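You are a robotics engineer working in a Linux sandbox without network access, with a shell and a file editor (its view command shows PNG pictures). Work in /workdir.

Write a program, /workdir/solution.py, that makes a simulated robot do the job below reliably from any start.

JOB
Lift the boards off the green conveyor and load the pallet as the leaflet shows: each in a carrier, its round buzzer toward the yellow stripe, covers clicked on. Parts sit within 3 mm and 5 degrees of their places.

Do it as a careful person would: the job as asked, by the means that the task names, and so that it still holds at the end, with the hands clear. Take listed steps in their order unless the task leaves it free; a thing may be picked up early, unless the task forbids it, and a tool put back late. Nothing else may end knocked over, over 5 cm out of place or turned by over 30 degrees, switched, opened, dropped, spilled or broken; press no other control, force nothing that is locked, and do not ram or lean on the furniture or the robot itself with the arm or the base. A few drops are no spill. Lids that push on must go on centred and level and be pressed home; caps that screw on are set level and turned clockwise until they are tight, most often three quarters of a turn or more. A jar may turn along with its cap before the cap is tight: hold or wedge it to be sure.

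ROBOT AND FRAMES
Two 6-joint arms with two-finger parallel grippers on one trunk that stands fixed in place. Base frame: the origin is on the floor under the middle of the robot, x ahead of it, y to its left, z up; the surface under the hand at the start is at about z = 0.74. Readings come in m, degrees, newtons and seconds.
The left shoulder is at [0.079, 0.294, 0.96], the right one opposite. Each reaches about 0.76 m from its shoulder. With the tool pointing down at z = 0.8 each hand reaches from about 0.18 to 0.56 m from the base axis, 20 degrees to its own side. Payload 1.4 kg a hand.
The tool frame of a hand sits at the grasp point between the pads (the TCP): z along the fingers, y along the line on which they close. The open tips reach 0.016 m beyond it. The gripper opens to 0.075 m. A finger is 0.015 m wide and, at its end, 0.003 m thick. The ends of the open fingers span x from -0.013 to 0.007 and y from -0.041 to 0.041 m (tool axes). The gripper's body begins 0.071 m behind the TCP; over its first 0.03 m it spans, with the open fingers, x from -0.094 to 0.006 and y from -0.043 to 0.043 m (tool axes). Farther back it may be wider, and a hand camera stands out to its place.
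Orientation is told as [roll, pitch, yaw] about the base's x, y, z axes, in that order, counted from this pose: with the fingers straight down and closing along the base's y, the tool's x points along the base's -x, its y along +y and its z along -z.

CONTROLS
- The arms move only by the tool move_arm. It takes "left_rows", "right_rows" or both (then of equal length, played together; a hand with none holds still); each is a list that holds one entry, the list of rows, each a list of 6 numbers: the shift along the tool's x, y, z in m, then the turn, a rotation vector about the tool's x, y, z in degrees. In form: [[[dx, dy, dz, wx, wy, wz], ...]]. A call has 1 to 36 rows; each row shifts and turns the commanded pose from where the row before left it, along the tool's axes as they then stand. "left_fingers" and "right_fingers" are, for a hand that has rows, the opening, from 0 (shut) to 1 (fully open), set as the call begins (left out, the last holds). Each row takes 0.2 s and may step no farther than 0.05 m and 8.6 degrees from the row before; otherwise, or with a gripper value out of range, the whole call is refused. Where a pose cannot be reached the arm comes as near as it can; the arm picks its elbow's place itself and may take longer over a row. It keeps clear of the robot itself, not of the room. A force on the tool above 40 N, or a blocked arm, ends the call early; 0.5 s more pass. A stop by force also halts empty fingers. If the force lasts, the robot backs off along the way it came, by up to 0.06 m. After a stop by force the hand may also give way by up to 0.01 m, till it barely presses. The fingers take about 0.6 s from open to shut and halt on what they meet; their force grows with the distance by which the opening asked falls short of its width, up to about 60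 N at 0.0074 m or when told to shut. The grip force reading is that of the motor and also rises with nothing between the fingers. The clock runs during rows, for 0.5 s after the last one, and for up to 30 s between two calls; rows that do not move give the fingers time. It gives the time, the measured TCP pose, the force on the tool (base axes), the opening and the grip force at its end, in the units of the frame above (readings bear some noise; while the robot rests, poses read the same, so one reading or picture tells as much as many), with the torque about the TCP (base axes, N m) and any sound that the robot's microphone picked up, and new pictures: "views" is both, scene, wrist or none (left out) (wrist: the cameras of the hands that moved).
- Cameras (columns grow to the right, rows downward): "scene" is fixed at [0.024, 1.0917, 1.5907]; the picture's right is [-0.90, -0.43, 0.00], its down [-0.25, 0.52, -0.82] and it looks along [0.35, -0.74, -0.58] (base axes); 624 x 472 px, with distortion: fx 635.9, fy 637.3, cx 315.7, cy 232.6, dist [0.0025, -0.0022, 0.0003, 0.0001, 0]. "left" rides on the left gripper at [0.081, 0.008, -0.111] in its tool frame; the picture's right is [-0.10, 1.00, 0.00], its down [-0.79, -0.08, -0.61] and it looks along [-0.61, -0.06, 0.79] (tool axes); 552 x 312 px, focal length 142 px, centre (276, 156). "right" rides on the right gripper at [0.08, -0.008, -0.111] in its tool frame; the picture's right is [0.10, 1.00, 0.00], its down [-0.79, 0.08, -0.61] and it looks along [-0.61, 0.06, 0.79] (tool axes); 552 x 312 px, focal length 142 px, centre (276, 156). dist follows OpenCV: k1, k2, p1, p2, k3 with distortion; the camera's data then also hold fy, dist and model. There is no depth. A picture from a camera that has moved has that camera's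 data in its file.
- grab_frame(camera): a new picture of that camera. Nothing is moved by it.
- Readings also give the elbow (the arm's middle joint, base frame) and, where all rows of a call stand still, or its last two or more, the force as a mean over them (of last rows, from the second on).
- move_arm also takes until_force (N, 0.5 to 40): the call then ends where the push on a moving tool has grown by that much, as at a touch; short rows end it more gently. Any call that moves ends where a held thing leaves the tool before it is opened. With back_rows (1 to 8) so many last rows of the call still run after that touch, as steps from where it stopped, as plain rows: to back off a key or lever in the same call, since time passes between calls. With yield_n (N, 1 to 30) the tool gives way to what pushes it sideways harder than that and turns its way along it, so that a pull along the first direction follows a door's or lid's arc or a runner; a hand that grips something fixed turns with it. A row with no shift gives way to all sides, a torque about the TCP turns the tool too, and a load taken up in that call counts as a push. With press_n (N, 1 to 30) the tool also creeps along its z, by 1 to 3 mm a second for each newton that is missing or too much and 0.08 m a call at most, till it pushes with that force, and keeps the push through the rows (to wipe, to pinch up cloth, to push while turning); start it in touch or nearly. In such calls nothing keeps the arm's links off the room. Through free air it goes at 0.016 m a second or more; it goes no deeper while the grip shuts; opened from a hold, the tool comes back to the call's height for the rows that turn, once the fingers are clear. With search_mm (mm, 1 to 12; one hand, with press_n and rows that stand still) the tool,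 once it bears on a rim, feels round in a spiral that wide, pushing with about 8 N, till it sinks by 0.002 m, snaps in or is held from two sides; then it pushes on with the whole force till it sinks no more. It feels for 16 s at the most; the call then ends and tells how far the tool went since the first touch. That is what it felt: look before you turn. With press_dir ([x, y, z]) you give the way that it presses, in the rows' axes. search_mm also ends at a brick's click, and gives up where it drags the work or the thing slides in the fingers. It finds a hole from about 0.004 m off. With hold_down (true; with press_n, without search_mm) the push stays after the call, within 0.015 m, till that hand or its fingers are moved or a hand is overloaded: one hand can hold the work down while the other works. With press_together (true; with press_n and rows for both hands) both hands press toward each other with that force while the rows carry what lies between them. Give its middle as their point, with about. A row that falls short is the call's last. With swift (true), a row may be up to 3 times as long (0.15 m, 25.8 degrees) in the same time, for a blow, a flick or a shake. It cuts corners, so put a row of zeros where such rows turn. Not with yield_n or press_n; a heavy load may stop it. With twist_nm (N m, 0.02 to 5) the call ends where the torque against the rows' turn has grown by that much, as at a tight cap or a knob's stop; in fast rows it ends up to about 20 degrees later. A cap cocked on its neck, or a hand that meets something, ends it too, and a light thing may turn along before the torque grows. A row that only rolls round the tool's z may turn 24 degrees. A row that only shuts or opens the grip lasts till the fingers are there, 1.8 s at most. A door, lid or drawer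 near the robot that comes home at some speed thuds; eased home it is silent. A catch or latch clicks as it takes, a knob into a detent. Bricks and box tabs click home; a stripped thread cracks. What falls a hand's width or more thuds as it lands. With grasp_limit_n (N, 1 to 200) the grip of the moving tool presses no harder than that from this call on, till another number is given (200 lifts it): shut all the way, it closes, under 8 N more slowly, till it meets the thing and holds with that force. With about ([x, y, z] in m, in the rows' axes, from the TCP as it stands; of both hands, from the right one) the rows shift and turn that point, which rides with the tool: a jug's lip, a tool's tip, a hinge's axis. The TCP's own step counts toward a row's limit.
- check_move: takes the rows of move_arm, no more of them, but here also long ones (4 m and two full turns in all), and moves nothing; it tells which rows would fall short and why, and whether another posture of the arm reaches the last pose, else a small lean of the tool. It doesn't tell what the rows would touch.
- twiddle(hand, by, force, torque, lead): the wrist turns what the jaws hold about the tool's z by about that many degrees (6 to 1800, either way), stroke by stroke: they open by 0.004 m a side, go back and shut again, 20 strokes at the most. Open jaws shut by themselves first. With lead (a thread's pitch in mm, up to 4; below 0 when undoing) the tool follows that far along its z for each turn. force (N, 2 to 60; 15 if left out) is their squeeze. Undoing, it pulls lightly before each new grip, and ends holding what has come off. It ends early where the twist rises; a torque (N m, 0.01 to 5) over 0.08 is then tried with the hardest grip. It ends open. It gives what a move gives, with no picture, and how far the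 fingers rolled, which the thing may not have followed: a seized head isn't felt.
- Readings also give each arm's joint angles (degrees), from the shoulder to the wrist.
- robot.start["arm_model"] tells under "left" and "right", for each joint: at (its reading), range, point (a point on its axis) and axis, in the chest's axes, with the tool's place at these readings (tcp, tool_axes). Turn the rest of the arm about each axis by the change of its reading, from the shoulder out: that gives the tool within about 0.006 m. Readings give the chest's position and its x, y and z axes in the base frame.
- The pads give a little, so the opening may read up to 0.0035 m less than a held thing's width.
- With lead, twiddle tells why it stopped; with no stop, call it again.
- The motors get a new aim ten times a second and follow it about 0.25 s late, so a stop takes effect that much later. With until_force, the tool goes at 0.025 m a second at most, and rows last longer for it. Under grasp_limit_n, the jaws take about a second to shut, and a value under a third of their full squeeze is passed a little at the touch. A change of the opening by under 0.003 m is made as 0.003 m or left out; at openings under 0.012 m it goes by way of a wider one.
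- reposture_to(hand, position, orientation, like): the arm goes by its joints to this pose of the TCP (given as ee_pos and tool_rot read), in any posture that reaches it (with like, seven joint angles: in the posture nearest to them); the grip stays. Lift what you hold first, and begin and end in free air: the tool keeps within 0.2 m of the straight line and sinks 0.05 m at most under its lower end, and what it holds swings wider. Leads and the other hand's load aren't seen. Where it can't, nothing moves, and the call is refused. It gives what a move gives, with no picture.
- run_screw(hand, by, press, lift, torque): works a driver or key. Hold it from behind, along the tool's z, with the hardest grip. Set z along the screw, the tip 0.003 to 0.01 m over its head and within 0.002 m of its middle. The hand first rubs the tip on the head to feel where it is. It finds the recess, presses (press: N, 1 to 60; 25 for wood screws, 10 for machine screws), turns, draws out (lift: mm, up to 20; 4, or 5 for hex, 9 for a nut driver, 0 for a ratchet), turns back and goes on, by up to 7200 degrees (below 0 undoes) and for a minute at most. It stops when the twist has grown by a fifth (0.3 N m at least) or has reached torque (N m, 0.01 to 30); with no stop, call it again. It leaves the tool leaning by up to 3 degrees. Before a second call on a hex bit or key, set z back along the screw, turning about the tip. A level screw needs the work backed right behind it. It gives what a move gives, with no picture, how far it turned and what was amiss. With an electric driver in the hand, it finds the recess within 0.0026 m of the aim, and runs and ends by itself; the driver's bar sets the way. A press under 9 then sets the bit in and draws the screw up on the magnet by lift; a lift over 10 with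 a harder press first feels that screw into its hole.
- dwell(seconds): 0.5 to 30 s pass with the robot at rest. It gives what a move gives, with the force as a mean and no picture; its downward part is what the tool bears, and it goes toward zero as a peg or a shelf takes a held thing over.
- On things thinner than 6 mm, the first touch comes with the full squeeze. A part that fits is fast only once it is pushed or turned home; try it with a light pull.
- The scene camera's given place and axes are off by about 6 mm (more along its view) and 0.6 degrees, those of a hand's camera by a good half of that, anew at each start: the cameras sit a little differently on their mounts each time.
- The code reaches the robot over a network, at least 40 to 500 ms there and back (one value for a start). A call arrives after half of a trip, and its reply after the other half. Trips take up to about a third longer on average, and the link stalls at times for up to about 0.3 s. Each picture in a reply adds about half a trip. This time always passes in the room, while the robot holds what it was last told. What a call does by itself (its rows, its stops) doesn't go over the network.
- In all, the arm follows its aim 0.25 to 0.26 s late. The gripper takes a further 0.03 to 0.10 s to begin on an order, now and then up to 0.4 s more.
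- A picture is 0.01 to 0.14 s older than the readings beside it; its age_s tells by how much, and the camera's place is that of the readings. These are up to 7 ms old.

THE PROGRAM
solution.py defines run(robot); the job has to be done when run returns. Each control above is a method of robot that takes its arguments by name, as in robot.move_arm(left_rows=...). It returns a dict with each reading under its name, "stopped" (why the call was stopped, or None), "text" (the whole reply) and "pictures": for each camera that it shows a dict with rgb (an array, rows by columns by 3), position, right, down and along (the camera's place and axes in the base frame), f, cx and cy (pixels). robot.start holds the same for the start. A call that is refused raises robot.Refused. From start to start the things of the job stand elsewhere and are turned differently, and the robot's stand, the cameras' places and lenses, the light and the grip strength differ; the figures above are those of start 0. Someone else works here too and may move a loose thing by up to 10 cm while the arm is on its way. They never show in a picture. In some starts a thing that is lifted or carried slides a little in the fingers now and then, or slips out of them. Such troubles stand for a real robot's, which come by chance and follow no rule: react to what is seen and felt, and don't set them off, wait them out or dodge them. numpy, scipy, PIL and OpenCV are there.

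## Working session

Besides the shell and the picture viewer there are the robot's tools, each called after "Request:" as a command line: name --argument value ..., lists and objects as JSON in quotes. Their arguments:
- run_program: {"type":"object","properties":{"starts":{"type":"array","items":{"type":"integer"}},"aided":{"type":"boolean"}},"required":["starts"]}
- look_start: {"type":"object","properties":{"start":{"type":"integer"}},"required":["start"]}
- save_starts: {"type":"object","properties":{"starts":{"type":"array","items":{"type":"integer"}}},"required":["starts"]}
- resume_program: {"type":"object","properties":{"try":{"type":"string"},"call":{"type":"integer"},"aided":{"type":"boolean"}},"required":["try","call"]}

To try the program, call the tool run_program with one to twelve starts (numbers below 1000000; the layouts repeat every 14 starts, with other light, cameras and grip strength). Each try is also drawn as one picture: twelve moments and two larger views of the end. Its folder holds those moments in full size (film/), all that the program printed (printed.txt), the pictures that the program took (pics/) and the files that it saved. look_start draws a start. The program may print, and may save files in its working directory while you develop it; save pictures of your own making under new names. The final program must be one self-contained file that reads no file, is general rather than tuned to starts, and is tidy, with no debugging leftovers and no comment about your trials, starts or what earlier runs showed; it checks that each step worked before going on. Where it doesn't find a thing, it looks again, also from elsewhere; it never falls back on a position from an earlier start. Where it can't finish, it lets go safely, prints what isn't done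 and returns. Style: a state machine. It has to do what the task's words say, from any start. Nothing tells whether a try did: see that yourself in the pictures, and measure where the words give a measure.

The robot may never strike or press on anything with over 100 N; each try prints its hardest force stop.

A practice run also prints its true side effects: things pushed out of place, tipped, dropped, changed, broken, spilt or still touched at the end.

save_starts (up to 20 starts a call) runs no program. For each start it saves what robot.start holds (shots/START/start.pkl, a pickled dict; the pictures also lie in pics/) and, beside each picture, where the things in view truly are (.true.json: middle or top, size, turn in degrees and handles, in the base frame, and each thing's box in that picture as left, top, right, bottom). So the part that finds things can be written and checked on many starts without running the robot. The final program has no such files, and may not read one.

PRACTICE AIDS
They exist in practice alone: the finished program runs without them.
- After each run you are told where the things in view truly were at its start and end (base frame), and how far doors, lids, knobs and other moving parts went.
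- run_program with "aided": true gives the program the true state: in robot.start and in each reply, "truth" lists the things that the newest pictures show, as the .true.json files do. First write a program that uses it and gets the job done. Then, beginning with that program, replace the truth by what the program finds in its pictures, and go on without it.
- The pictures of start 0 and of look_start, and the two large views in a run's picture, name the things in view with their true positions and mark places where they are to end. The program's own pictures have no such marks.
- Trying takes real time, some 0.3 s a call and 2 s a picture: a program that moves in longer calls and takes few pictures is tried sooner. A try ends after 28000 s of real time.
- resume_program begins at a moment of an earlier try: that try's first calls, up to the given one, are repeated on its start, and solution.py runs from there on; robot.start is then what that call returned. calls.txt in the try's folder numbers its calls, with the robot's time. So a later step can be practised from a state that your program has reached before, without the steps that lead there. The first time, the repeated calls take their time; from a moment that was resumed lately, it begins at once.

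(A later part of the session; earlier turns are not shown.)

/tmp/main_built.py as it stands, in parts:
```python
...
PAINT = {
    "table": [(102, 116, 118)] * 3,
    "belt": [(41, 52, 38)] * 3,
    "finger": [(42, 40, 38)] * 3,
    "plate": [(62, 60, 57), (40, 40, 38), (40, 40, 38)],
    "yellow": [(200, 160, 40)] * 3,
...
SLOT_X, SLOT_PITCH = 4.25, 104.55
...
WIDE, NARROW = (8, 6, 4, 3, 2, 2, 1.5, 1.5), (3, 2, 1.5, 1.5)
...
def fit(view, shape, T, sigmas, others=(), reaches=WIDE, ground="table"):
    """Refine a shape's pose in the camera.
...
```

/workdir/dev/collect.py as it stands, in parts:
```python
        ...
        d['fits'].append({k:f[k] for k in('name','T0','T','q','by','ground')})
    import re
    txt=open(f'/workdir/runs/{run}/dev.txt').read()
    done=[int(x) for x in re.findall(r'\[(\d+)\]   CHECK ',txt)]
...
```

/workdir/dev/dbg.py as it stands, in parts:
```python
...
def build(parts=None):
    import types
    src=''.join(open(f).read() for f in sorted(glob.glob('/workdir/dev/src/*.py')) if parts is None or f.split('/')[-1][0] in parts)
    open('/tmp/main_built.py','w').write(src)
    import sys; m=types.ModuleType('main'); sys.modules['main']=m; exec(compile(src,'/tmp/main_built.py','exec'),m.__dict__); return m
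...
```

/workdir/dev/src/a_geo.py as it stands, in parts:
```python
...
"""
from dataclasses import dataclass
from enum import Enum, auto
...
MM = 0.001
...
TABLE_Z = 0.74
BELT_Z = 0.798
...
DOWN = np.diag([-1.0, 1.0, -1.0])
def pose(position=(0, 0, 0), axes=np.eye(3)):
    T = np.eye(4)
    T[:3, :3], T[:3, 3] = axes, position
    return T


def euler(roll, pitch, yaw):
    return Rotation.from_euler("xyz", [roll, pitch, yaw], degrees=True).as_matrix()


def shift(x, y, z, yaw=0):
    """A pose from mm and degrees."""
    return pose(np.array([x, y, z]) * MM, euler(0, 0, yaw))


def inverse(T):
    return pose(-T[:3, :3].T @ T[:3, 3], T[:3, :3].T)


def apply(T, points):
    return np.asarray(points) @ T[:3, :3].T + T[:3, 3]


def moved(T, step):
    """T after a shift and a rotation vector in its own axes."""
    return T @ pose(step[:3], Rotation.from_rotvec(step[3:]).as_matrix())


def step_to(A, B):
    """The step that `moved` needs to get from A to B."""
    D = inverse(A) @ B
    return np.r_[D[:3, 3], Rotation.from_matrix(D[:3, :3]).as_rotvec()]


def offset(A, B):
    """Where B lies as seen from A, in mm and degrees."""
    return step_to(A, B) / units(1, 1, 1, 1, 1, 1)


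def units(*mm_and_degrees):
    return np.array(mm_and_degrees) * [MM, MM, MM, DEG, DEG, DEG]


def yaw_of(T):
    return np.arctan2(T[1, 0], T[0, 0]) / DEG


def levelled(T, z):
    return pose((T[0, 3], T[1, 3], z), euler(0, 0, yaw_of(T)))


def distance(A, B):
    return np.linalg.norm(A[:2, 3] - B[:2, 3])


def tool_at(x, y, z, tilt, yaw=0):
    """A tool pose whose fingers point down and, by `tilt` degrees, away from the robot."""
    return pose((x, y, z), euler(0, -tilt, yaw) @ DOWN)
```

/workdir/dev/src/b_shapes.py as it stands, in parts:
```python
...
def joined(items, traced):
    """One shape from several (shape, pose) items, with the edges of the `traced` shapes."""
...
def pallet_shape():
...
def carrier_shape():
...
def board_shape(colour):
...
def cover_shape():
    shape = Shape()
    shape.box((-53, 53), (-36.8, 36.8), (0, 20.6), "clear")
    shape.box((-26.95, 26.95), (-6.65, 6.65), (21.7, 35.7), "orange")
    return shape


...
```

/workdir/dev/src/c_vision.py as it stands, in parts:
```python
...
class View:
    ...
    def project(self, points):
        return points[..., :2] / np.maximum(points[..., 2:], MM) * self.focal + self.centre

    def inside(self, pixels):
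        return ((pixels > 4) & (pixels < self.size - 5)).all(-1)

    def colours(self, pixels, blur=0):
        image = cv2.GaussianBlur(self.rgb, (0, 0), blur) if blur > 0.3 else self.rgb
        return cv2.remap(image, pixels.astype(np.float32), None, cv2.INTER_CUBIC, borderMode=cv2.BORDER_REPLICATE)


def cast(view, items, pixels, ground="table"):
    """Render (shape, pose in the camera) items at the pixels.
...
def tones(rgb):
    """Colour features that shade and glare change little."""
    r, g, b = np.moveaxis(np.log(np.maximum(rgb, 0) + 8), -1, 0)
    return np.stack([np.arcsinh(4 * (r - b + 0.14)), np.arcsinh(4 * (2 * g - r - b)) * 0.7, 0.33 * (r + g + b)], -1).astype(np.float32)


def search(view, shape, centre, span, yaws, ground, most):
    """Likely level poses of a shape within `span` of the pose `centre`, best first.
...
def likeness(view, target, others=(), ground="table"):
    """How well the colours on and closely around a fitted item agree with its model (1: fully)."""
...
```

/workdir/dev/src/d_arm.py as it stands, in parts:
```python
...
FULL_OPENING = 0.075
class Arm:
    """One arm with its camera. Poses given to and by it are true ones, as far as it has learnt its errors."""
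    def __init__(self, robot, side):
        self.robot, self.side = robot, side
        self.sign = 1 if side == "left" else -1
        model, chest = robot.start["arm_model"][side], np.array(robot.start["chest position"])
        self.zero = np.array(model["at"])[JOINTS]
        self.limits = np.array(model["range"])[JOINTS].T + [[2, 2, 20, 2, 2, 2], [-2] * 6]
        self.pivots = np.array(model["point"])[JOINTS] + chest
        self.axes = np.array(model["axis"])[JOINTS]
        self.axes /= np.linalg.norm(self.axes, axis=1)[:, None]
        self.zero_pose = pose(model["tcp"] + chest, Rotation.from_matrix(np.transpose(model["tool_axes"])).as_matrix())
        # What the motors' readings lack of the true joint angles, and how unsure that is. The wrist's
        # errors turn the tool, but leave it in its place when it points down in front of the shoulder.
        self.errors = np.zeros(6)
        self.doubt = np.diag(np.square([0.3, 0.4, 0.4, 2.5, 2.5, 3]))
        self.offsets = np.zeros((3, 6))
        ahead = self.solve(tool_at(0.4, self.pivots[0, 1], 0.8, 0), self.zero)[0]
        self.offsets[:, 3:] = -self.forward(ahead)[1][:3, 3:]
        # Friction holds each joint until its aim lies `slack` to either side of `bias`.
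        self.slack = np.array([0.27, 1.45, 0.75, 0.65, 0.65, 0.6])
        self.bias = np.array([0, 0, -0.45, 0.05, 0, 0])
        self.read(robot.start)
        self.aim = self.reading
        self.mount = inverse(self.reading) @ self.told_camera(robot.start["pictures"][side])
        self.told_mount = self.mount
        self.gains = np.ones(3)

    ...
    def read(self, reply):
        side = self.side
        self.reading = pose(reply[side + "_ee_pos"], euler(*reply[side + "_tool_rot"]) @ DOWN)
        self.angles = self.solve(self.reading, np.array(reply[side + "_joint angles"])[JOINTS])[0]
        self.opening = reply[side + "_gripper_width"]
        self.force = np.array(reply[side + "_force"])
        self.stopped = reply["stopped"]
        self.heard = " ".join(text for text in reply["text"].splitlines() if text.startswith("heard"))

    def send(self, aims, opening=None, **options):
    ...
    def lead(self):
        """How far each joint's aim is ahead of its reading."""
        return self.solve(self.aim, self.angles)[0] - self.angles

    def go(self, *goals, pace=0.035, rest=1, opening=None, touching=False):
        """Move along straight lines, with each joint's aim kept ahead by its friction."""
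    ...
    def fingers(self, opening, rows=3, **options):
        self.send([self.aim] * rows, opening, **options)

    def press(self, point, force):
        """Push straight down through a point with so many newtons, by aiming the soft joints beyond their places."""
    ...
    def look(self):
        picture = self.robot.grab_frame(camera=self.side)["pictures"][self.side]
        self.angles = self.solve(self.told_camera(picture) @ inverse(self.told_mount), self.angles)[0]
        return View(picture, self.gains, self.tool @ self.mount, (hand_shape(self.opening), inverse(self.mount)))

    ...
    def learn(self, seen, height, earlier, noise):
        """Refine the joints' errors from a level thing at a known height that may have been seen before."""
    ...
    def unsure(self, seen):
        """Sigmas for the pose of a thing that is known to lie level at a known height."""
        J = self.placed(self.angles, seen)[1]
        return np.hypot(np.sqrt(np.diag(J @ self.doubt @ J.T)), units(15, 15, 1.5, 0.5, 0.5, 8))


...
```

```bash
cd /workdir/dev; cp -r src /tmp/src_016; mkdir -p old; cp -r src old/src_016
cat > src/e_world.py <<'EOF'
# ---------------------------------------------------------------- the parts

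@dataclass(frozen=True)
class Kind:
    """How a kind of part is handled. Lengths are in mm."""
    name: str
    top: float          # its height
    tips: tuple         # x and z of the fingertips on it
    width: float        # the fingers' opening when they hold it
    openings: tuple     # their opening to take it, and to let it go
    squeeze: float      # N
    carry: float        # the height of its foot over the table on its way
    seat: float         # the height of its foot in its slot
    rim: float          # how far over its seat it meets what it fits into
    play: float         # how far off it may be there
    stuck: float        # if it stays higher than this over its seat, it has caught on the rim
    limits: tuple       # how far it may seem off its seat when it is loaded: x, y, z, roll, pitch, yaw


CARRIER = Kind("carrier", 26, (-15, 13), 67.6, (75, 75), 30, 55, 13, 9.2, 1.8, 3.5, (2.5, 2.5, 2.5, 3, 3, 3))
BOARD = Kind("board", 12.9, (-5, 9), 52.8, (63, 59), 25, 105, 34.4, 3.2, 1.1, 1.8, (2.2, 1.8, 1.6, 2, 2, 2.5))
COVER = Kind("cover", 35.7, (0, 25.5), 13, (36, 30), 200, 85, 31.85, 7.2, 1.0, 4.4, (3, 3, 3, 3, 3, 3))
SHAPES = {"carrier": carrier_shape(), "cover": cover_shape(),
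          "green board": board_shape("green"), "blue board": board_shape("blue")}
PALLET = pallet_shape()
TIP = np.array([0.5, 0, 15.8]) * MM
ASKEW = units(12, 12, 8, 6, 6, 8)


class Part:
    """One step of the leaflet: a part and the slot (1 left, 0 middle, -1 right) that it goes to."""

    def __init__(self, kind, slot, name=None):
        self.kind, self.slot, self.name = kind, slot, name or kind.name
        self.shape = SHAPES[self.name]
        self.pose = None        # where it lies loose, in the base frame
        self.level = True       # whether it lies flat on the table or the belt
        self.home = None        # where it last lay flat
        self.place = None       # where it is on the pallet, once it is loaded
        self.tries = 0          # how often it was looked for or reached for
        self.misses = 0         # how often it failed to sit right

    def __str__(self):
        return f"{self.name} in the {('middle', 'left', 'right')[self.slot]} slot"


def grip(x, z, tilt):
    """The tool's pose in a part's frame with the middle of the fingertips' ends at (x, 0, z) mm."""
    axes = euler(0, -tilt, 0) @ DOWN
    return pose(np.array([x, 0, z]) * MM - axes @ TIP, axes)


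def ground_under(T):
    return "belt" if T[2, 3] > BELT_Z - 5 * MM else "table"


def aside(miss):
    """How far off sideways the corners of a part are, in mm, at this offset."""
    return max(abs(miss[0]) + 0.6 * abs(miss[5]), abs(miss[1]) + 0.85 * abs(miss[5]))


def judge(view, shape, start, sigmas, others, ground, reaches=WIDE):
    """Fit a shape; gives its pose in the camera and a quality, which is 0 if the picture doesn't show it there."""
    others = [view.hand, *others]
    seen, share = fit(view, shape, start, sigmas, others, reaches, ground)
    like = likeness(view, (shape, seen), others, ground)
    P('      judge', round(share, 2), round(like, 2), offset(np.eye(4), view.camera @ seen)) #DBG
    return seen, share + like if share > 0.35 and like > 0.5 else 0


def spot(view, shape, centre, span, yaws, sigmas, ground, others=(), most=3):
    """Poses in the camera, with their quality, at which the picture shows a shape near `centre`."""
    found = []
    for start, score in search(view, shape, centre, span, yaws, ground, most):
        if distance(start, centre) > 0.03:
            closer = search(view, shape, start, 0.025, yaw_of(start) + np.array([-8, -4, 0, 4, 8]), ground, 1)
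            start, score = closer[0] if closer else (start, 0)
        if score > 0.3:
            start = inverse(view.camera) @ start
            found.append(judge(view, shape, start, sigmas(start), others, "belt" if ground == "belt" else "table"))
    return [item for item in found if item[1]]


def colour_fits(view, part, seen):
    """Whether a board that was seen is more like this part than like a board of the other colour."""
    likes = {name: likeness(view, (shape, seen), [view.hand], ground_under(view.camera @ seen))
             for name, shape in SHAPES.items() if name.endswith(part.kind.name)}
    P('      colour', likes) #DBG
    return max(likes, key=likes.get) == part.name


def at_stop_bar(view, T):
    """Whether the belt's yellow stop bar leaves no room for a finger to the right of a board."""
    strip = np.array([[(x, -43, 0) for x in range(-44, 45, 4)]]) * MM
    pixels = view.project(apply(inverse(view.camera) @ T, strip))
    free = view.inside(pixels) & (cast(view, [view.hand], pixels)[1] == 0)
    yellow = tones(view.colours(pixels))[..., 0] > 1.5
    P('      bar', free.sum(), np.median(tones(view.colours(pixels))[free], 0)) #DBG
    return (yellow & free).sum() > 0.4 * free.sum()


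EOF
cat > src/f_job.py <<'EOF'
# ---------------------------------------------------------------- the job

class State(Enum):
    CALIBRATE = auto()
    CHOOSE = auto()
    FIND = auto()
    APPROACH = auto()
    CLEAR = auto()
    GRASP = auto()
    CARRY = auto()
    SEAT = auto()
    CLICK = auto()
    RELEASE = auto()
    CHECK = auto()
    RECOVER = auto()
    SEEK = auto()
    SET_DOWN = auto()
    INSPECT = auto()
    FINISH = auto()
    DONE = auto()


TRIES = 14
TRAVEL_Z = 0.89
# Where each kind is looked for: the arm, its tool's pose, and the middle of what it sees.
SURVEYS = {
    CARRIER: [("right", (0.37, -0.35, 1.0, 22), (450, -350, 740)), ("right", (0.5, -0.35, 0.97, 22), (560, -350, 740)),
              ("right", (0.38, -0.5, 0.97, 10), (430, -500, 740)), ("right", (0.45, -0.2, 0.97, 20), (520, -200, 740))],
    BOARD: [("left", (0.494, 0.38, 0.943, 20), (520, 380, 798)), ("left", (0.48, 0.48, 0.96, 20), (520, 500, 798)),
            ("left", (0.48, 0.28, 0.96, 15), (520, 280, 798)), ("left", (0.36, 0.36, 0.95, 10), (400, 360, 740))],
    COVER: [("left", (0.505, 0.02, 0.944, 30), (600, 0, 740)), ("right", (0.53, -0.17, 0.94, 25), (600, -170, 740)),
            ("left", (0.53, 0.13, 0.94, 25), (600, 130, 740))],
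}


class Job:
    """The state machine: each state is a method that returns the next state."""

    def __init__(self, robot):
        self.arms = {side: Arm(robot, side) for side in ("left", "right")}
        self.arm = None
        self.parts = [Part(CARRIER, slot) for slot in (1, 0, -1)] \
            + [Part(BOARD, slot, f"{colour} board") for slot, colour in ((-1, "green"), (0, "blue"), (1, "green"))] \
            + [Part(COVER, slot) for slot in (0, 1, -1)]
        self.part = None
        self.pallet = shift(430, 0, 740)
        self.sightings = {}
        self.grip = None        # the planned pose of the tool on the part
        self.held = None        # the part's pose in the tool

    def run(self):
        state = State.CALIBRATE
        while state is not State.DONE:
            P(state.name, self.part) #DBG
            state = getattr(self, state.name.lower())()

    # What is where

    def in_slot(self, kind):
        """The part of this kind that shares the slot with the present one."""
        return next(part for part in self.parts if part.kind is kind and part.slot == self.part.slot)

    def seat_of(self, part):
        """A part's place on the pallet: in its slot, or on the carrier as that stands there."""
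        slot = shift(SLOT_X, part.slot * SLOT_PITCH, 0) if part.kind is CARRIER else self.in_slot(CARRIER).place
        return levelled(slot, part.kind.seat * MM)

    def load(self, *without):
        """The shape of the pallet with the parts that are loaded."""
        parts = [(part.shape, part.place) for part in self.parts if part.place is not None and part not in without]
        return joined([(PALLET, np.eye(4)), *parts], (PALLET, SHAPES["carrier"]))

    def over_pallet(self, T, margin):
        return (np.abs(offset(self.pallet, T)[:2]) < np.array([68, 160]) + margin).all()

    def holds(self):
        return abs(self.arm.opening / MM - self.part.kind.width) < 2.5 and "left the tool" not in str(self.arm.stopped)

    def may_try(self):
        self.part.tries += 1
        return self.part.tries <= TRIES

    # Getting about

    def use(self, side):
        """Make this the working arm, with the other one out of its way."""
        if self.arm and self.arm.side != side:
            self.park()
        self.arm = self.arms[side]
        return self.arm

    def travel(self, goal, opening=None):
        """Take the empty hand to a pose, over everything on the table."""
        def raised(T):
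            return pose((*T[:2, 3], max(T[2, 3], TRAVEL_Z)), T[:3, :3])

        tool = self.arm.tool
        way = [raised(tool), raised(goal)] if distance(tool, goal) > 0.03 else []
        self.arm.go(*[T for T in way if T[2, 3] <= TRAVEL_Z], goal, rest=2, opening=opening)

    def park(self):
        self.travel(tool_at(0.3, self.arm.sign * 0.33, 0.95, 0))

    def bring(self, goal, higher=0):
        """Take the held part over a place, at its carrying height; tells whether it came along."""
        def high(T):
            return pose((*T[:2, 3], TABLE_Z + (self.part.kind.carry + higher) * MM), T[:3, :3]) @ inverse(self.held)

        arm = self.arm
        if arm.tool[2, 3] < high(arm.tool @ self.held)[2, 3] - 8 * MM:
            arm.go(high(arm.tool @ self.held), pace=0.015)
        if self.holds():
            arm.go(high(goal), rest=2)
        return self.holds()

    def plan(self, arm, goal):
        """The most upright grip with which an arm works easily at the part and at its goal, and its cost."""
        part = self.part
        steepest = 34 if any(other.kind is COVER and other.place is not None for other in self.parts) else 42
        best = np.inf, None
        for tilt in range(6, steepest + 1, 2):
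            G = grip(*part.kind.tips, tilt)
            elbow = min(arm.elbow(shift(0, 0, lift) @ T @ G) for T in (part.pose, goal) for lift in (0, 50))
            cost = tilt + 2 * max(44 - elbow, 0)
            if elbow > 24 and cost < best[0]:
                best = cost, G
            if elbow > 44:
                break
        return best

    # Seeing

    def note(self, view, name, seen, height, noise):
        """Learn from a level thing that was seen; gives its pose in the base frame."""
        arm = self.arm
        arm.learn(seen, height, self.sightings.get((name, arm.side)), noise)
        self.sightings[name, arm.side] = arm.angles, seen
        view.camera = arm.tool @ arm.mount
        return view.camera @ seen

    def see_pallet(self, view, others=()):
        """Find the pallet with its load, where it was or else anywhere near; gives its pose in the camera."""
        load, start = self.load(), inverse(view.camera) @ self.pallet
        seen, share = fit(view, load, start, self.arm.unsure(start), [view.hand, *others])
        P('    pallet', round(share, 2), offset(start, seen)) #DBG
        if share < 0.65:
            yaws = yaw_of(self.pallet) + np.arange(-32, 33, 8)
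            found = spot(view, load, levelled(self.pallet, TABLE_Z), 0.15, yaws, self.arm.unsure, "table", others, 2)
            if not found:
                return None
            seen = max(found, key=lambda item: item[1])[0]
        self.pallet = self.note(view, "pallet", seen, TABLE_Z, units(1.5, 1.5, 1.5, 0.35, 0.35, 0.4))
        return seen

    def see_seat(self, view, seen):
        """The part's seat in the camera, and the loaded pallet as an item; `seen` is where the part itself is."""
        others = [(self.part.shape, seen)]
        pallet = self.see_pallet(view, others)
        if pallet is None:
            return None, None
        seat = self.seat_of(self.part)
        if self.part.kind is not CARRIER:
            carrier = self.in_slot(CARRIER)
            stands, share = fit(view, carrier.shape, pallet @ carrier.place, units(0.7, 0.7, 0.05, 0.02, 0.02, 0.5),
                                [view.hand, (self.load(carrier), pallet), *others], NARROW)
            P('    carrier', round(share, 2), offset(pallet @ carrier.place, stands)[[0, 1, 5]]) #DBG
            if share > 0.5:
                seat = levelled(inverse(pallet) @ stands, seat[2, 3])
        return pallet @ seat, (self.load(), pallet)

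    def backdrop(self, view):
        """The loaded pallet as an item, if the part lies on or at it."""
        pallet = self.see_pallet(view) if self.over_pallet(self.part.pose, 60) else None
        return [] if pallet is None else [(self.load(), pallet)]

    def see_part(self, view, span):
        """Find the loose part again near where it was."""
        part, ground = self.part, ground_under(self.part.pose)
        if not part.level:
            others = self.backdrop(view)
            seen, quality = judge(view, part.shape, inverse(view.camera) @ part.pose, ASKEW / 2, others, ground)
            part.pose = view.camera @ seen if quality else part.pose
            return quality > 0
        height = BELT_Z if ground == "belt" else TABLE_Z
        yaws = yaw_of(part.pose) + np.arange(-4, 5) * (8 if span > 0.05 else 2)
        found = spot(view, part.shape, levelled(part.pose, height), span, yaws, self.arm.unsure, ground, most=3 if span > 0.05 else 1)
        found = [seen for seen, _ in found if colour_fits(view, part, seen) and not self.over_pallet(view.camera @ seen, 10)]
        if not found:
            return False
        seen = min(found, key=lambda seen: distance(view.camera @ seen, part.pose))
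        part.home = part.pose = self.note(view, "part", seen, height, units(2, 2, 2, 0.8, 0.8, 0.8))
        return True

    def see_held(self, view, others=()):
        """Measure how the part lies in the fingers. It can slide and turn only between their faces."""
        arm, planned = self.arm, inverse(self.grip)
        slid = step_to(planned, self.held) * [1, 0, 1, 0, 1, 0]
        for turn, reaches in ((0, WIDE[2:]), (0, WIDE), (-8, WIDE), (8, WIDE), (-16, WIDE), (16, WIDE)):
            start = inverse(arm.mount) @ moved(planned, slid + units(0, 0, 0, 0, turn, 0))
            seen, share = fit(view, self.part.shape, start, units(4, 1, 4, 0.6, 5, 0.8), [view.hand, *others], reaches)
            P('    held', round(share, 2), offset(planned, arm.mount @ seen)) #DBG
            if share > 0.5:
                self.held = arm.mount @ seen
                return True
        return False

    def measure(self):
        """How far the held part is from its seat, in mm and degrees, from one picture of both."""
        arm = self.arm
        view = arm.look()
        seat, pallet = self.see_seat(view, inverse(arm.mount) @ self.held)
        if seat is None or not self.see_held(view, [pallet]):
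            return None
        self.goal = view.camera @ seat
        miss = offset(self.goal, arm.tool @ self.held)
        P('  miss', miss, arm.force, TRUTH(self.part.kind.name, self.goal)) #DBG
        return miss

    # States

    def calibrate(self):
        """Find each camera's place from its own fingers, and each arm's errors from the pallet."""
        for side in ("right", "left"):
            self.arm = self.arms[side]
            self.park()
        for side in ("left", "right"):
            arm = self.use(side)
            arm.go(tool_at(0.27, arm.sign * 0.32, 0.83, -15), opening=FULL_OPENING, rest=2)
            view = arm.look()
            arm.gains = np.array(PAINT["table"][0]) / np.median(view.rgb[70:125, 170:380], (0, 1))
            view.rgb *= arm.gains
            seen, share = fit(view, *view.hand, units(3.5, 3.5, 3.5, 0.3, 0.3, 0.3), reaches=(10, 8) + WIDE)
            P('  fingers', share) #DBG
            arm.mount = inverse(seen)
            for x, y, z, tilt, yaw in ((0.407, 0.02, 0.944, 15, 0), (0.42, 0.12, 0.88, 0, -20), (0.46, -0.03, 0.87, 25, 10)):
                arm.go(tool_at(x, arm.sign * y, z, tilt, arm.sign * yaw), rest=2)
                self.see_pallet(arm.look())
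            P('  pallet', offset(np.eye(4), self.pallet), arm.errors, TRUTH('pallet', self.pallet)) #DBG
        return State.CHOOSE if self.sightings else State.FINISH

    def choose(self):
        """Take up the leaflet's next step whose slot is ready for it."""
        for i, part in enumerate(self.parts):
            ready = all(other.place is not None for other in self.parts[:i] if other.slot == part.slot)
            if part.place is None and part.tries < TRIES and ready:
                self.part = part
                return State.FIND if part.level else State.APPROACH
        return State.INSPECT

    def find(self):
        """Look for a loose part of the kind, from one place after another."""
        part = self.part
        for side, tool, centre in SURVEYS[part.kind]:
            if not self.may_try():
                return State.CHOOSE
            arm, centre = self.use(side), shift(*centre)
            self.travel(tool_at(*tool), part.kind.openings[0] * MM)
            view = arm.look()
            found = spot(view, part.shape, centre, 0.22, np.arange(-50, 51, 10), arm.unsure, ground_under(centre), most=4)
            poses = [view.camera @ seen for seen, _ in found if colour_fits(view, part, seen)]
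            poses = [T for T in poses if not self.over_pallet(T, 10)]
            if poses:
                wanted = {CARRIER: shift(350, -200, 0), BOARD: shift(520, 600, 0), COVER: shift(600, part.slot * 150, 0)}
                part.pose = min(poses, key=lambda T: distance(T, wanted[part.kind]))
                return State.APPROACH
        return State.FIND

    def approach(self):
        """Bring the open fingers over the part, following it if it has been moved."""
        part, kind, before = self.part, self.part.kind, self.part.pose
        if not self.may_try():
            return State.CHOOSE
        plans = {side: self.plan(arm, self.pallet @ self.seat_of(part)) for side, arm in self.arms.items()}
        side = min(plans, key=lambda side: plans[side][0])
        self.grip = plans[side][1]
        P('  plan', side, {s: p[0] for s, p in plans.items()}, offset(np.eye(4), part.pose), TRUTH(part.kind.name, part.pose)) #DBG
        if self.grip is not None:
            arm = self.use(side)
            self.travel(shift(0, 0, kind.top - kind.tips[1] + 40) @ part.pose @ self.grip, kind.openings[0] * MM)
            self.sightings.pop(("part", side), None)
            view = arm.look()
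            if self.see_part(view, 0.12):
                if distance(before, part.pose) > 0.02:
                    return State.APPROACH
                return State.CLEAR if ground_under(part.pose) == "belt" and at_stop_bar(view, part.pose) else State.GRASP
        return State.FIND if part.level else State.SEEK

    def clear(self):
        """Draw the board off the stop bar, with the shut fingers behind its left row of plugs."""
        arm, part = self.arm, self.part

        def over(y, z):
            return part.pose @ shift(0, y, z) @ self.grip

        arm.go(over(10, 14), pace=0.01, rest=4, opening=0)
        if self.see_part(arm.look(), 0.02):
            arm.go(over(10, 0), pace=0.005)
            arm.go(over(33, 0), pace=0.004, touching=True)
            arm.go(over(30, 20), pace=0.01)
            part.pose = part.pose @ shift(0, 15, 0)
        return State.APPROACH

    def grasp(self):
        """Line the fingers up just over the part, lower them and shut them."""
        arm, part, kind = self.arm, self.part, self.part.kind
        for lift in (9, 5, 5):
            arm.go(shift(0, 0, kind.top - kind.tips[1] + lift) @ part.pose @ self.grip, pace=0.01)
            if not self.see_part(arm.look(), 0.02):
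                return State.APPROACH
            P('  above', offset(part.pose, arm.tool @ inverse(self.grip))) #DBG
            if abs(offset(part.pose @ self.grip, arm.tool)[1]) < 2:
                break
        for _ in range(3):
            arm.go(part.pose @ self.grip, pace=0.005)
            P('  down', offset(part.pose, arm.tool @ inverse(self.grip))) #DBG
            if offset(part.pose, arm.tool @ inverse(self.grip))[2] < 1.8:
                break
        arm.fingers(0, 6, grasp_limit_n=kind.squeeze)
        P('  opening', arm.opening) #DBG
        self.held = inverse(arm.tool) @ part.pose
        view = arm.look()
        if self.holds() and self.see_held(view, self.backdrop(view) if not part.level else []):
            return State.CARRY
        arm.fingers(kind.openings[0] * MM)
        arm.go(shift(0, 0, 40) @ arm.tool, pace=0.012)
        return State.APPROACH

    def carry(self):
        """Bring the part over its seat; if the pallet has been moved or isn't seen, follow it or look from higher up."""
        if self.part.kind is COVER and self.part.misses == 2:
            return State.SET_DOWN
        for higher in (0, 0, 50, 100, 0):
            if not self.bring(self.pallet @ self.seat_of(self.part), higher):
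                return State.RECOVER
            miss = self.measure()
            if miss is not None and aside(miss) < 12:
                return State.SEAT
        return State.SET_DOWN

    def seat(self):
        """Lower the part in short steps, each aimed anew, and go below the rim only when it is lined up."""
        arm, kind = self.arm, self.part.kind
        height, waits, caught = kind.rim + 12, 0, 0
        for _ in range(30):
            goal = self.goal @ shift(0, 0, height)
            arm.go(goal @ inverse(self.held), pace=0.008 if height > kind.rim + 9 else 0.002, touching=height < kind.rim)
            P('  to', round(height, 1), offset(goal, arm.tool @ self.held), arm.lead()) #DBG
            if not self.holds():
                return State.RECOVER
            miss = self.measure()
            if miss is None or aside(miss) > 12:
                return State.CARRY if self.may_try() else State.SET_DOWN
            if miss[2] < kind.stuck and height < 0 or kind is BOARD and caught > 1 and miss[2] < kind.rim + 1 and height < 0:
                return State.CLICK if kind is COVER else State.RELEASE
            if miss[2] > height + 3.5:
                height, caught = kind.rim + 8, caught + 1
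                if caught > 5:
                    break
            elif miss[2] > kind.rim + 7:
                height = kind.rim + 4
            elif miss[2] > kind.rim and aside(miss) > kind.play and waits < 2:
                height, waits = max(miss[2] - 1.5, kind.rim + 1.5), waits + 1
            else:
                height, waits = miss[2] - (4 if kind is COVER else 7), 0
                height = -2.5 if height < 2 else height
        return State.SET_DOWN

    def click(self):
        """Press the cover home through its middle, harder until it is heard to snap."""
        arm = self.arm
        middle = (arm.tool @ self.held)[:3, 3]
        arm.sounds.clear()
        for force in (24, 32, 36):
            arm.press(middle, force)
            P('  pressed', force, arm.force, arm.sounds, arm.lead()) #DBG
            if arm.sounds:
                break
        arm.press(middle, 0)
        return State.RELEASE

    def release(self):
        """Let go. A board is then nudged to either side, so that an edge left on the carrier's wall drops in."""
        arm, part = self.arm, self.part
        part.pose, part.level = arm.tool @ self.held, False
        arm.fingers(part.kind.openings[1] * MM)
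        if part.kind is BOARD:
            tool = arm.tool
            arm.go(*[tool @ shift(0, y, 0) for y in (4.5, 4.5, -4.5, -4.5, 0)], pace=0.003, touching=True)
        arm.go(shift(0, 0, 55) @ arm.tool, pace=0.012, rest=2)
        return State.CHECK

    def check(self):
        """See whether the part that was let go sits right; if not, it is taken again."""
        arm, part = self.arm, self.part
        view = arm.look()
        seat, pallet = self.see_seat(view, inverse(view.camera) @ self.pallet @ self.seat_of(part))
        if seat is None:
            return State.SEEK
        seen, quality = judge(view, part.shape, seat, units(3, 3, 3, 3, 3, 2), [pallet], "table", WIDE[2:])
        miss = offset(seat, seen)
        P('  CHECKED', part, miss, round(quality, 2), arm.sounds, TRUTH(part.kind.name, view.camera @ seat)) #DBG
        if not quality:
            return State.SEEK
        limits = part.kind.limits if part.misses < 3 else (3, 3, 3, 5, 5, 5)
        if (np.abs(miss) < limits).all() and (part.kind is not COVER or arm.sounds[-1:] == ["snap"]):
            if part.kind is not CARRIER:
                self.in_slot(CARRIER).place = levelled(inverse(pallet[1]) @ seat, CARRIER.seat * MM)
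            part.place = levelled(inverse(pallet[1]) @ seen, part.kind.seat * MM)
            return State.CHOOSE
        part.pose, part.misses = view.camera @ seen, part.misses + 1
        return State.APPROACH

    def recover(self):
        """The part has slipped. What is still in the fingers is carried on or set down; else it is sought."""
        arm, part = self.arm, self.part
        part.pose, part.level = arm.tool @ self.held, False
        arm.fingers(0, 6)
        if arm.opening > 4 * MM:
            return State.CARRY if self.holds() and self.see_held(arm.look()) and self.may_try() else State.SET_DOWN
        arm.go(shift(0, 0, 40) @ arm.tool, pace=0.012)
        return State.SEEK

    def seek(self):
        """Look for a part that has fallen: around where it was, at any height and lean, from several sides."""
        arm, part = self.arm, self.part
        x, y = part.pose[:2, 3]
        for back, side, z in ((0.03, 0, 0.9), (0.06, 0.06, 0.93), (0.06, -0.06, 0.93), (0.1, 0, 0.98)):
            if not self.may_try():
                break
            self.travel(tool_at(x - back, y + side, z, 20), FULL_OPENING)
            view = arm.look()
            others, found = self.backdrop(view), []
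            floors = [(TABLE_Z, "table")] + [(BELT_Z, "belt")] * (part.kind is BOARD) \
                + [(TABLE_Z + height * MM, "plate") for height in (20, 40) if others]
            for height, ground in floors:
                found += spot(view, part.shape, levelled(part.pose, height), 0.12, yaw_of(part.pose) + np.arange(-45, 46, 9),
                              lambda start: ASKEW, ground, others)
            taken = [self.pallet @ other.place for other in self.parts if other.shape is part.shape and other.place is not None]
            found = [(view.camera @ seen, quality) for seen, quality in found if colour_fits(view, part, seen)]
            found = [(T, quality) for T, quality in found if all(distance(T, other) > 0.02 for other in taken)]
            if found:
                part.pose = max(found, key=lambda item: item[1] - 3 * distance(item[0], part.pose))[0]
                miss = offset(self.pallet @ self.seat_of(part), part.pose)
                P('  sought', offset(np.eye(4), part.pose), miss, TRUTH(part.kind.name, part.pose)) #DBG
                return State.CHECK if np.abs(miss).max() < 3 and part.kind is not COVER else State.APPROACH
        part.tries = TRIES
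        return State.CHOOSE

    def set_down(self):
        """Put the part back where it lay. Under a cover that won't click, the board is then seated anew."""
        arm, part = self.arm, self.part
        if not self.bring(part.home) and arm.opening < 4 * MM:
            return State.RECOVER
        arm.go(shift(0, 0, -2) @ part.home @ inverse(self.held), pace=0.006, touching=True)
        arm.fingers(part.kind.openings[0] * MM)
        arm.go(shift(0, 0, 50) @ arm.tool, pace=0.012)
        part.level, part.misses = True, part.misses + 1
        if part.kind is COVER and part.misses == 3:
            board = self.in_slot(BOARD)
            board.pose, board.place, board.level = self.pallet @ board.place, None, False
        return State.CHOOSE

    def inspect(self):
        return State.FINISH

    def finish(self):
        self.park()
        for part in self.parts:
            if part.place is None:
                print(f"Not done: the {part}.")
        return State.DONE


def run(robot):
    Job(robot).run()
EOF
python3 - <<'EOF'
import re
p='/workdir/dev/src/d_arm.py'; s=open(p).read()
s=s.replace('''        self.heard = " ".join(text for text in reply["text"].splitlines() if text.startswith("heard"))\n''','''        self.sounds += re.findall("snap|pop", str(reply.get("heard")))\n''')
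s=s.replace("        self.read(robot.start)\n","        self.sounds = []\n        self.read(robot.start)\n")
open(p,'w').write(s)
p='/workdir/dev/src/a_geo.py'; s=open(p).read()
s=s.replace("from dataclasses import","import re\nfrom dataclasses import")
open(p,'w').write(s)
EOF
python3 -c "
from dbg import *
m=build(); print('ok')"
```

```text
ok
```

Request:
run_program --starts '[1,3,4,12]' --aided true

```text
start 1: the program ran to its end; ended at 650 s after 394 calls; force stops 1, the hardest at 40 N; side effects: none; picture: runs/017_start1/film.png
truly, at the start (base frame, m): board pallet middle [0.407, -0.01, 0.751], turned -105.0 degrees; aluminium board carrier middle [0.51, -0.251, 0.753], turned -93.0 degrees; aluminium board carrier middle [0.566, -0.355, 0.753], turned -82.0 degrees; aluminium board carrier middle [0.413, -0.387, 0.753], turned -63.0 degrees; green controller board middle [0.508, 0.367, 0.805], turned -83.0 degrees; blue controller board middle [0.519, 0.47, 0.805], turned -90.0 degrees; green controller board middle [0.513, 0.26, 0.805], turned -93.0 degrees; transit cover middle [0.6, 0.128, 0.758], turned -83.0 degrees; transit cover middle [0.604, 0.02, 0.758], turned -94.0 degrees; transit cover middle [0.602, -0.13, 0.758], turned -111.0 degrees
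truly, at the end (base frame, m): board pallet middle [0.407, -0.01, 0.751], turned -105.0 degrees; aluminium board carrier middle [0.438, 0.09, 0.766], turned -105.0 degrees; aluminium board carrier middle [0.384, -0.111, 0.766], turned -105.0 degrees; aluminium board carrier middle [0.41, -0.011, 0.766], turned -105.0 degrees; green controller board middle [0.384, -0.112, 0.781], turned -104.0 degrees; blue controller board middle [0.409, -0.01, 0.781], turned -105.0 degrees; green controller board middle [0.439, 0.089, 0.781], turned -105.0 degrees; transit cover middle [0.494, 0.174, 0.774], turned 84.0 degrees; transit cover middle [0.41, -0.011, 0.79], turned -105.0 degrees; transit cover middle [0.438, 0.09, 0.79], turned -105.0 degrees
Not done: the cover in the right slot.

start 3: the program ran to its end; ended at 508 s after 285 calls; force stops 0; side effects: none; picture: runs/017_start3/film.png
truly, at the start (base frame, m): board pallet middle [0.408, 0.0, 0.751], turned -85.0 degrees; aluminium board carrier middle [0.461, -0.255, 0.753], turned -88.0 degrees; aluminium board carrier middle [0.529, -0.347, 0.753], turned -82.0 degrees; aluminium board carrier middle [0.387, -0.392, 0.753], turned -57.0 degrees; green controller board middle [0.523, 0.368, 0.805], turned -85.0 degrees; blue controller board middle [0.522, 0.512, 0.805], turned -97.0 degrees; green controller board middle [0.534, 0.274, 0.805], turned -93.0 degrees; transit cover middle [0.596, 0.157, 0.758], turned -96.0 degrees; transit cover middle [0.612, 0.016, 0.758], turned -66.0 degrees; transit cover middle [0.584, -0.118, 0.758], turned -105.0 degrees
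truly, at the end (base frame, m): board pallet middle [0.408, 0.0, 0.751], turned -85.0 degrees; aluminium board carrier middle [0.403, 0.105, 0.766], turned -85.0 degrees; aluminium board carrier middle [0.422, -0.102, 0.766], turned -85.0 degrees; aluminium board carrier middle [0.412, 0.001, 0.766], turned -85.0 degrees; green controller board middle [0.422, -0.101, 0.781], turned -85.0 degrees; blue controller board middle [0.412, 0.0, 0.781], turned -85.0 degrees; green controller board middle [0.403, 0.105, 0.781], turned -85.0 degrees; transit cover middle [0.403, 0.105, 0.79], turned -86.0 degrees; transit cover middle [0.412, 0.001, 0.79], turned -85.0 degrees; transit cover middle [0.422, -0.102, 0.79], turned -85.0 degrees

start 4: the program ran to its end; ended at 583 s after 401 calls; force stops 0; side effects: none; picture: runs/017_start4/film.png
truly, at the start (base frame, m): board pallet middle [0.413, -0.017, 0.751], turned -93.0 degrees; aluminium board carrier middle [0.535, -0.24, 0.753], turned -94.0 degrees; aluminium board carrier middle [0.541, -0.344, 0.753], turned -91.0 degrees; aluminium board carrier middle [0.433, -0.464, 0.753], turned -94.0 degrees; green controller board middle [0.521, 0.369, 0.805], turned -80.0 degrees; blue controller board middle [0.517, 0.493, 0.805], turned -105.0 degrees; green controller board middle [0.511, 0.28, 0.805], turned -91.0 degrees; transit cover middle [0.59, 0.092, 0.758], turned -80.0 degrees; transit cover middle [0.6, -0.013, 0.758], turned -92.0 degrees; transit cover middle [0.568, -0.113, 0.758], turned -83.0 degrees
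truly, at the end (base frame, m): board pallet middle [0.413, -0.017, 0.751], turned -93.0 degrees; aluminium board carrier middle [0.423, 0.087, 0.766], turned -93.0 degrees; aluminium board carrier middle [0.417, -0.018, 0.766], turned -93.0 degrees; aluminium board carrier middle [0.411, -0.121, 0.766], turned -93.0 degrees; green controller board middle [0.411, -0.122, 0.781], turned -93.0 degrees; blue controller board middle [0.417, -0.018, 0.781], turned -93.0 degrees; green controller board middle [0.423, 0.086, 0.781], turned -93.0 degrees; transit cover middle [0.423, 0.087, 0.79], turned -93.0 degrees; transit cover middle [0.417, -0.018, 0.79], turned -94.0 degrees; transit cover middle [0.411, -0.121, 0.79], turned -93.0 degrees

start 12: the program ran to its end; ended at 435 s after 254 calls; force stops 0; side effects: none; picture: runs/017_start12/film.png
truly, at the start (base frame, m): board pallet middle [0.431, -0.02, 0.751], turned -99.0 degrees; aluminium board carrier middle [0.603, -0.227, 0.753], turned -89.0 degrees; aluminium board carrier middle [0.421, -0.3, 0.753], turned -69.0 degrees; aluminium board carrier middle [0.593, -0.372, 0.753], turned -100.0 degrees; green controller board middle [0.53, 0.369, 0.805], turned -82.0 degrees; blue controller board middle [0.52, 0.465, 0.805], turned -97.0 degrees; green controller board middle [0.508, 0.28, 0.805], turned -91.0 degrees; transit cover middle [0.598, 0.113, 0.758], turned -96.0 degrees; transit cover middle [0.61, -0.017, 0.758], turned -89.0 degrees; transit cover middle [0.597, -0.12, 0.758], turned -89.0 degrees
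truly, at the end (base frame, m): board pallet middle [0.431, -0.02, 0.751], turned -99.0 degrees; aluminium board carrier middle [0.436, -0.019, 0.766], turned -99.0 degrees; aluminium board carrier middle [0.452, 0.082, 0.766], turned -99.0 degrees; aluminium board carrier middle [0.42, -0.123, 0.766], turned -99.0 degrees; green controller board middle [0.421, -0.122, 0.781], turned -99.0 degrees; blue controller board middle [0.435, -0.02, 0.781], turned -99.0 degrees; green controller board middle [0.451, 0.081, 0.781], turned -99.0 degrees; transit cover middle [0.452, 0.082, 0.79], turned -99.0 degrees; transit cover middle [0.436, -0.019, 0.79], turned -99.0 degrees; transit cover middle [0.42, -0.123, 0.79], turned -99.0 degrees
```

```bash
cd /workdir/dev; grep -E "^\[[0-9]+\] [A-Z_]+ |reply" ../runs/017_start1/dev.txt | sed 's/ in the//; s/ slot//; s/  */ /g; s/; the commanded.*//' | awk '{printf "%s | ", $0} END {print ""}' | sed 's/carrier /c/g; s/green board /g/g; s/blue board /b/g; s/cover /v/g; s/middle/M/g; s/left/L/g; s/right/R/g' | cut -c1-3500; grep -h CHECKED ../runs/017_*/dev.txt | sed 's/ in the//; s/ slot//; s/  */ /g' | cut -c1-150
```

```text
[0] CALIBRATE None | [19] CHOOSE None | [19] FIND cL | [21] APPROACH cL | [23] GRASP cL | [28] CARRY cL | [31] SEAT cL | [39] RELEASE cL | [41] CHECK cL | [42] CHOOSE cL | [42] FIND cM | [44] APPROACH cM | [46] GRASP cM | [51] CARRY cM | [54] SEAT cM | [62] RELEASE cM | [64] CHECK cM | [65] CHOOSE cM | [65] FIND cR | [67] APPROACH cR | [69] GRASP cR | [74] CARRY cR | [77] SEAT cR | [85] RELEASE cR | [87] CHECK cR | [88] CHOOSE cR | [88] FIND gR | [91] APPROACH gR | [93] GRASP gR | [98] CARRY gR | [101] SEAT gR | [107] RELEASE gR | [110] CHECK gR | [111] CHOOSE gR | [111] FIND bM | [113] APPROACH bM | [115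] GRASP bM | [122] CARRY bM | [125] SEAT bM | [135] RELEASE bM | [138] CHECK bM | [139] CHOOSE bM | [139] FIND gL | [141] APPROACH gL | [143] CLEAR gL | [148] APPROACH gL | [150] CLEAR gL | [155] APPROACH gL | [157] GRASP gL | [166] CARRY gL | [169] SEAT gL | [177] RELEASE gL | [180] CHECK gL | [181] CHOOSE gL | [181] FIND vM | [183] APPROACH vM | [185] GRASP vM | [192] CARRY vM | [195] SEAT vM | [205] CLICK vM | [206] reply STOP heard: snap ; stopped in row 12 (L hand): the arm was blocked | [207] RELEASE vM | [209] CHECK vM | [210] CHOOSE vM | [210] FIND vL | [212] APPROACH vL | [214] GRASP vL | [221] CARRY vL | [224] SEAT vL | [238] CLICK vL | [241] reply STOP heard: snap ; stopped in row 6 (L hand): the arm was blocked | [242] RELEASE vL | [243] reply heard: pop | [244] CHECK vL | [245] APPROACH vL | [247] GRASP vL | [256] CARRY vL | [259] SEAT vL | [273] CLICK vL | [276] reply STOP heard: snap ; stopped in row 4 (L hand): the arm was blocked | [277] RELEASE vL | [278] reply heard: pop | [279] CHECK vL | [280] APPROACH vL | [282] GRASP vL | [291] CARRY vL | [291] SET_DOWN vL | [293] reply STOP stopped in row 8 (L hand): the force on the tool passed its limit at 40 N (the readings are from after the stop) | [294] reply STOP stopped in row 10 (L hand): the arm was blocked | [296] CHOOSE vL | [296] APPROACH gL | [298] GRASP gL | [304] reply STOP stopped in row 1 (L hand): the held thing L the tool | [307] APPROACH gL | [309] GRASP gL | [318] CARRY gL | [321] SEAT gL | [327] RELEASE gL | [330] CHECK gL | [331] CHOOSE gL | [331] FIND vL | [333] APPROACH vL | [335] FIND vL | [337] APPROACH vL | [340] GRASP vL | [346] CARRY vL | [349] SEAT vL | [357] CLICK vL | [358] reply heard: snap | [359] RELEASE vL | [361] CHECK vL | [362] CHOOSE vL | [362] FIND vR | [365] APPROACH vR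 | [367] FIND vR | [369] APPROACH vR | [371] FIND vR | [373] APPROACH vR | [375] FIND vR | [377] APPROACH vR | [379] FIND vR | [381] APPROACH vR | [383] FIND vR | [391] FIND vR | [393] APPROACH vR | [393] CHOOSE vR | [393] INSPECT vR | [393] FINISH vR | 
[42] CHECKED carrier left [-0.03 -0.07 0.55 0.05 -0.83 0.31] 1.5 [] ([0.438, 0.09, 0.766], -15.0, 0, [0.753, 0.779])
[65] CHECKED carrier middle [ 1.02 0.27 0.45 -0.33 -0.97 0.13] 1.59 [] ([0.411, -0.011, 0.766], -15.0, 0, [0.753, 0.779])
[88] CHECKED carrier right [ 0.48 -0.04 0.56 0.07 -1.14 0.65] 1.57 [] ([0.384, -0.111, 0.766], -14.0, 0, [0.753, 0.779])
[111] CHECKED green board right [-0.19 -1.2 -0.1 -0.31 0.21 -0.23] 1.44 [] ([0.384, -0.112, 0.781], -14.0, 0, [0.775, 0.788])
[139] CHECKED blue board middle [-1.54 -0.18 0.08 -0.86 0.47 0.13] 1.55 [] ([0.411, -0.01, 0.766], -15.0, 0, [0.753, 0.779])
[181] CHECKED green board left [-1.98 -1.13 1.07 -0.72 1.53 -0.07] 1.51 [] ([0.438, 0.089, 0.766], -15.0, 0, [0.753, 0.779])
[210] CHECKED cover middle [-0.12 -0.38 0.55 -0.57 -0.19 -0.31] 1.56 ['snap'] ([0.412, -0.011, 0.79], -15.0, 0, [0.772, 0.808])
[245] CHECKED cover left [-0.51 1.61 1.92 -0.53 -0.68 -0.32] 1.62 ['snap', 'pop'] ([0.439, 0.09, 0.791], -16.0, 0, [0.773, 0.81])
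[280] CHECKED cover left [-1.1 0.99 1.41 -1.35 -0.41 -0.33] 1.69 ['snap', 'pop'] ([0.438, 0.09, 0.791], -16.0, 0, [0.773, 0.81])
[331] CHECKED green board left [ 1.06 -0.11 -0.84 -1.01 0.77 0.08] 1.56 ['snap', 'pop'] ([0.438, 0.089, 0.781], -15.0, 0, [0.775, 0.788])
[362] CHECKED cover left [ 0.18 1.43 0.32 -0.03 -0.46 0.29] 1.58 ['snap'] ([0.438, 0.09, 0.79], -15.0, 0, [0.772, 0.808])
[42] CHECKED carrier left [ 0.37 -0.72 0.39 -0.56 -0.68 -0.24] 1.56 [] ([0.451, 0.082, 0.766], -9.0, 0, [0.753, 0.779])
[66] CHECKED carrier middle [ 0.08 0.59 0.21 0.4 -0.72 0.2 ] 1.62 [] ([0.435, -0.02, 0.766], -9.0, 0, [0.753, 0.779])
[90] CHECKED carrier right [ 1.5 0.69 -0.02 -0.16 -0.47 0.09] 1.6 [] ([0.42, -0.122, 0.766], -9.0, 0, [0.753, 0.779])
[113] CHECKED green board right [ 0.84 0.26 -0.65 -0.18 -0.04 -0.38] 1.49 [] ([0.42, -0.124, 0.766], -9.0, 0, [0.753, 0.779])
[135] CHECKED blue board middle [-0.21 -0.99 -0.77 -0.24 0.14 0.07] 1.54 [] ([0.435, -0.02, 0.766], -9.0, 0, [0.753, 0.779])
[161] CHECKED green board left [-0.55 -1.09 -0.92 -0.2 0.23 -0.12] 1.48 [] ([0.451, 0.082, 0.766], -9.0, 0, [0.753, 0.779])
[191] CHECKED cover middle [ 0.26 0.35 0.1 -0.48 -0.37 -0.23] 1.57 ['snap'] ([0.436, -0.019, 0.79], -9.0, 0, [0.772, 0.808])
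[223] CHECKED cover left [ 0.52 -0.43 0.02 -0.76 -0.61 -0.06] 1.64 ['snap'] ([0.452, 0.082, 0.79], -9.0, 0, [0.772, 0.808])
[253] CHECKED cover right [-0.8 0.76 0.57 -1.08 -0.75 0.36] 1.72 ['snap'] ([0.42, -0.123, 0.79], -9.0, 0, [0.772, 0.808])
[46] CHECKED carrier left [ 0.34 -0.46 0.37 -0.51 -0.7 -0.09] 1.53 [] ([0.403, 0.104, 0.766], 5.0, 0, [0.753, 0.779])
[69] CHECKED carrier middle [ 0.27 0.22 0.28 -0.39 -0.81 -0.02] 1.65 [] ([0.412, 0.001, 0.766], 5.0, 0, [0.753, 0.779])
[94] CHECKED carrier right [ 0.85 0.66 -0.05 0.68 -0.46 -0.03] 1.64 [] ([0.421, -0.103, 0.766], 5.0, 0, [0.753, 0.779])
[130] CHECKED green board right [-0.1 0.66 -0.72 -0.44 0.24 -0.15] 1.47 [] ([0.421, -0.102, 0.766], 5.0, 0, [0.753, 0.779])
[155] CHECKED blue board middle [-0.79 -1.3 0.43 -0.35 0.55 -0.17] 1.4 [] ([0.412, 0.0, 0.781], 5.0, 0, [0.775, 0.788])
[183] CHECKED green board left [-2.22 0.66 0.45 -0.47 1.87 0.04] 1.46 [] ([0.403, 0.104, 0.766], 5.0, 0, [0.753, 0.779])
[203] CHECKED green board left [-0.95 -0.02 0.06 -0.32 0.4 -0.09] 1.46 [] ([0.402, 0.105, 0.766], 5.0, 0, [0.753, 0.779])
[229] CHECKED cover middle [ 0.06 0.14 0.35 -0.61 -0.28 0.02] 1.52 ['snap'] ([0.412, 0.001, 0.79], 5.0, 0, [0.772, 0.808])
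[257] CHECKED cover left [ 0.2 -0.2 0.36 -1.78 -0.88 -0.46] 1.67 ['snap'] ([0.403, 0.105, 0.79], 4.0, 0, [0.772, 0.808])
[284] CHECKED cover right [-0.71 -0.09 0.81 -0.89 -1.25 0.26] 1.72 ['snap'] ([0.422, -0.102, 0.79], 5.0, 0, [0.772, 0.808])
[40] CHECKED carrier left [ 1.24 0.34 0.69 -0.22 -1.19 0.18] 1.6 [] ([0.423, 0.087, 0.766], -3.0, 0, [0.753, 0.779])
[63] CHECKED carrier middle [ 0.81 0.71 0.63 -0.02 -1.01 -0.07] 1.6 [] ([0.416, -0.017, 0.766], -3.0, 0, [0.753, 0.779])
[86] CHECKED carrier right [ 1.07 0.56 0.77 0.35 -0.98 -0.06] 1.59 [] ([0.411, -0.121, 0.766], -3.0, 0, [0.753, 0.779])
[124] CHECKED green board right [ 2.02 0.36 0.77 -0.05 -2.01 -0.59] 1.46 [] ([0.411, -0.121, 0.766], -3.0, 0, [0.753, 0.779])
[160] CHECKED green board right [ 0.24 0.17 -1.84 0.18 0.13 0.23] 1.44 [] ([0.411, -0.121, 0.781], -3.0, 0, [0.775, 0.788])
[205] CHECKED green board right [-0.46 -1.11 -2.17 -0.69 0.09 -0.06] 1.43 [] ([0.41, -0.122, 0.766], -3.0, 0, [0.753, 0.779])
[227] CHECKED green board right [ 0.74 -0.73 -2.21 -0.19 -0.46 0.45] 1.37 [] ([0.41, -0.122, 0.766], -3.0, 0, [0.753, 0.779])
[260] CHECKED blue board middle [ 0.38 -1.04 -0.73 -0.97 0.15 -0.3 ] 1.4 [] ([0.417, -0.018, 0.781], -3.0, 0, [0.775, 0.788])
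[282] CHECKED green board left [-0.73 -0.9 -0.71 -0.17 0.13 0. ] 1.42 [] ([0.423, 0.087, 0.766], -3.0, 0, [0.753, 0.779])
[327] CHECKED cover middle [-1.35 -0.78 0.9 -0.73 -0.46 -0.05] 1.5 ['snap'] ([0.417, -0.018, 0.79], -4.0, 0, [0.772, 0.808])
[370] CHECKED cover left [ 0.58 -0.04 -0.16 -0.87 -0.56 -0.15] 1.65 ['snap'] ([0.423, 0.087, 0.79], -3.0, 0, [0.772, 0.808])
[400] CHECKED cover right [-0.23 0.12 1.72 -1.56 -0.56 0.18] 1.61 ['snap'] ([0.411, -0.121, 0.79], -3.0, 0, [0.772, 0.808])
```

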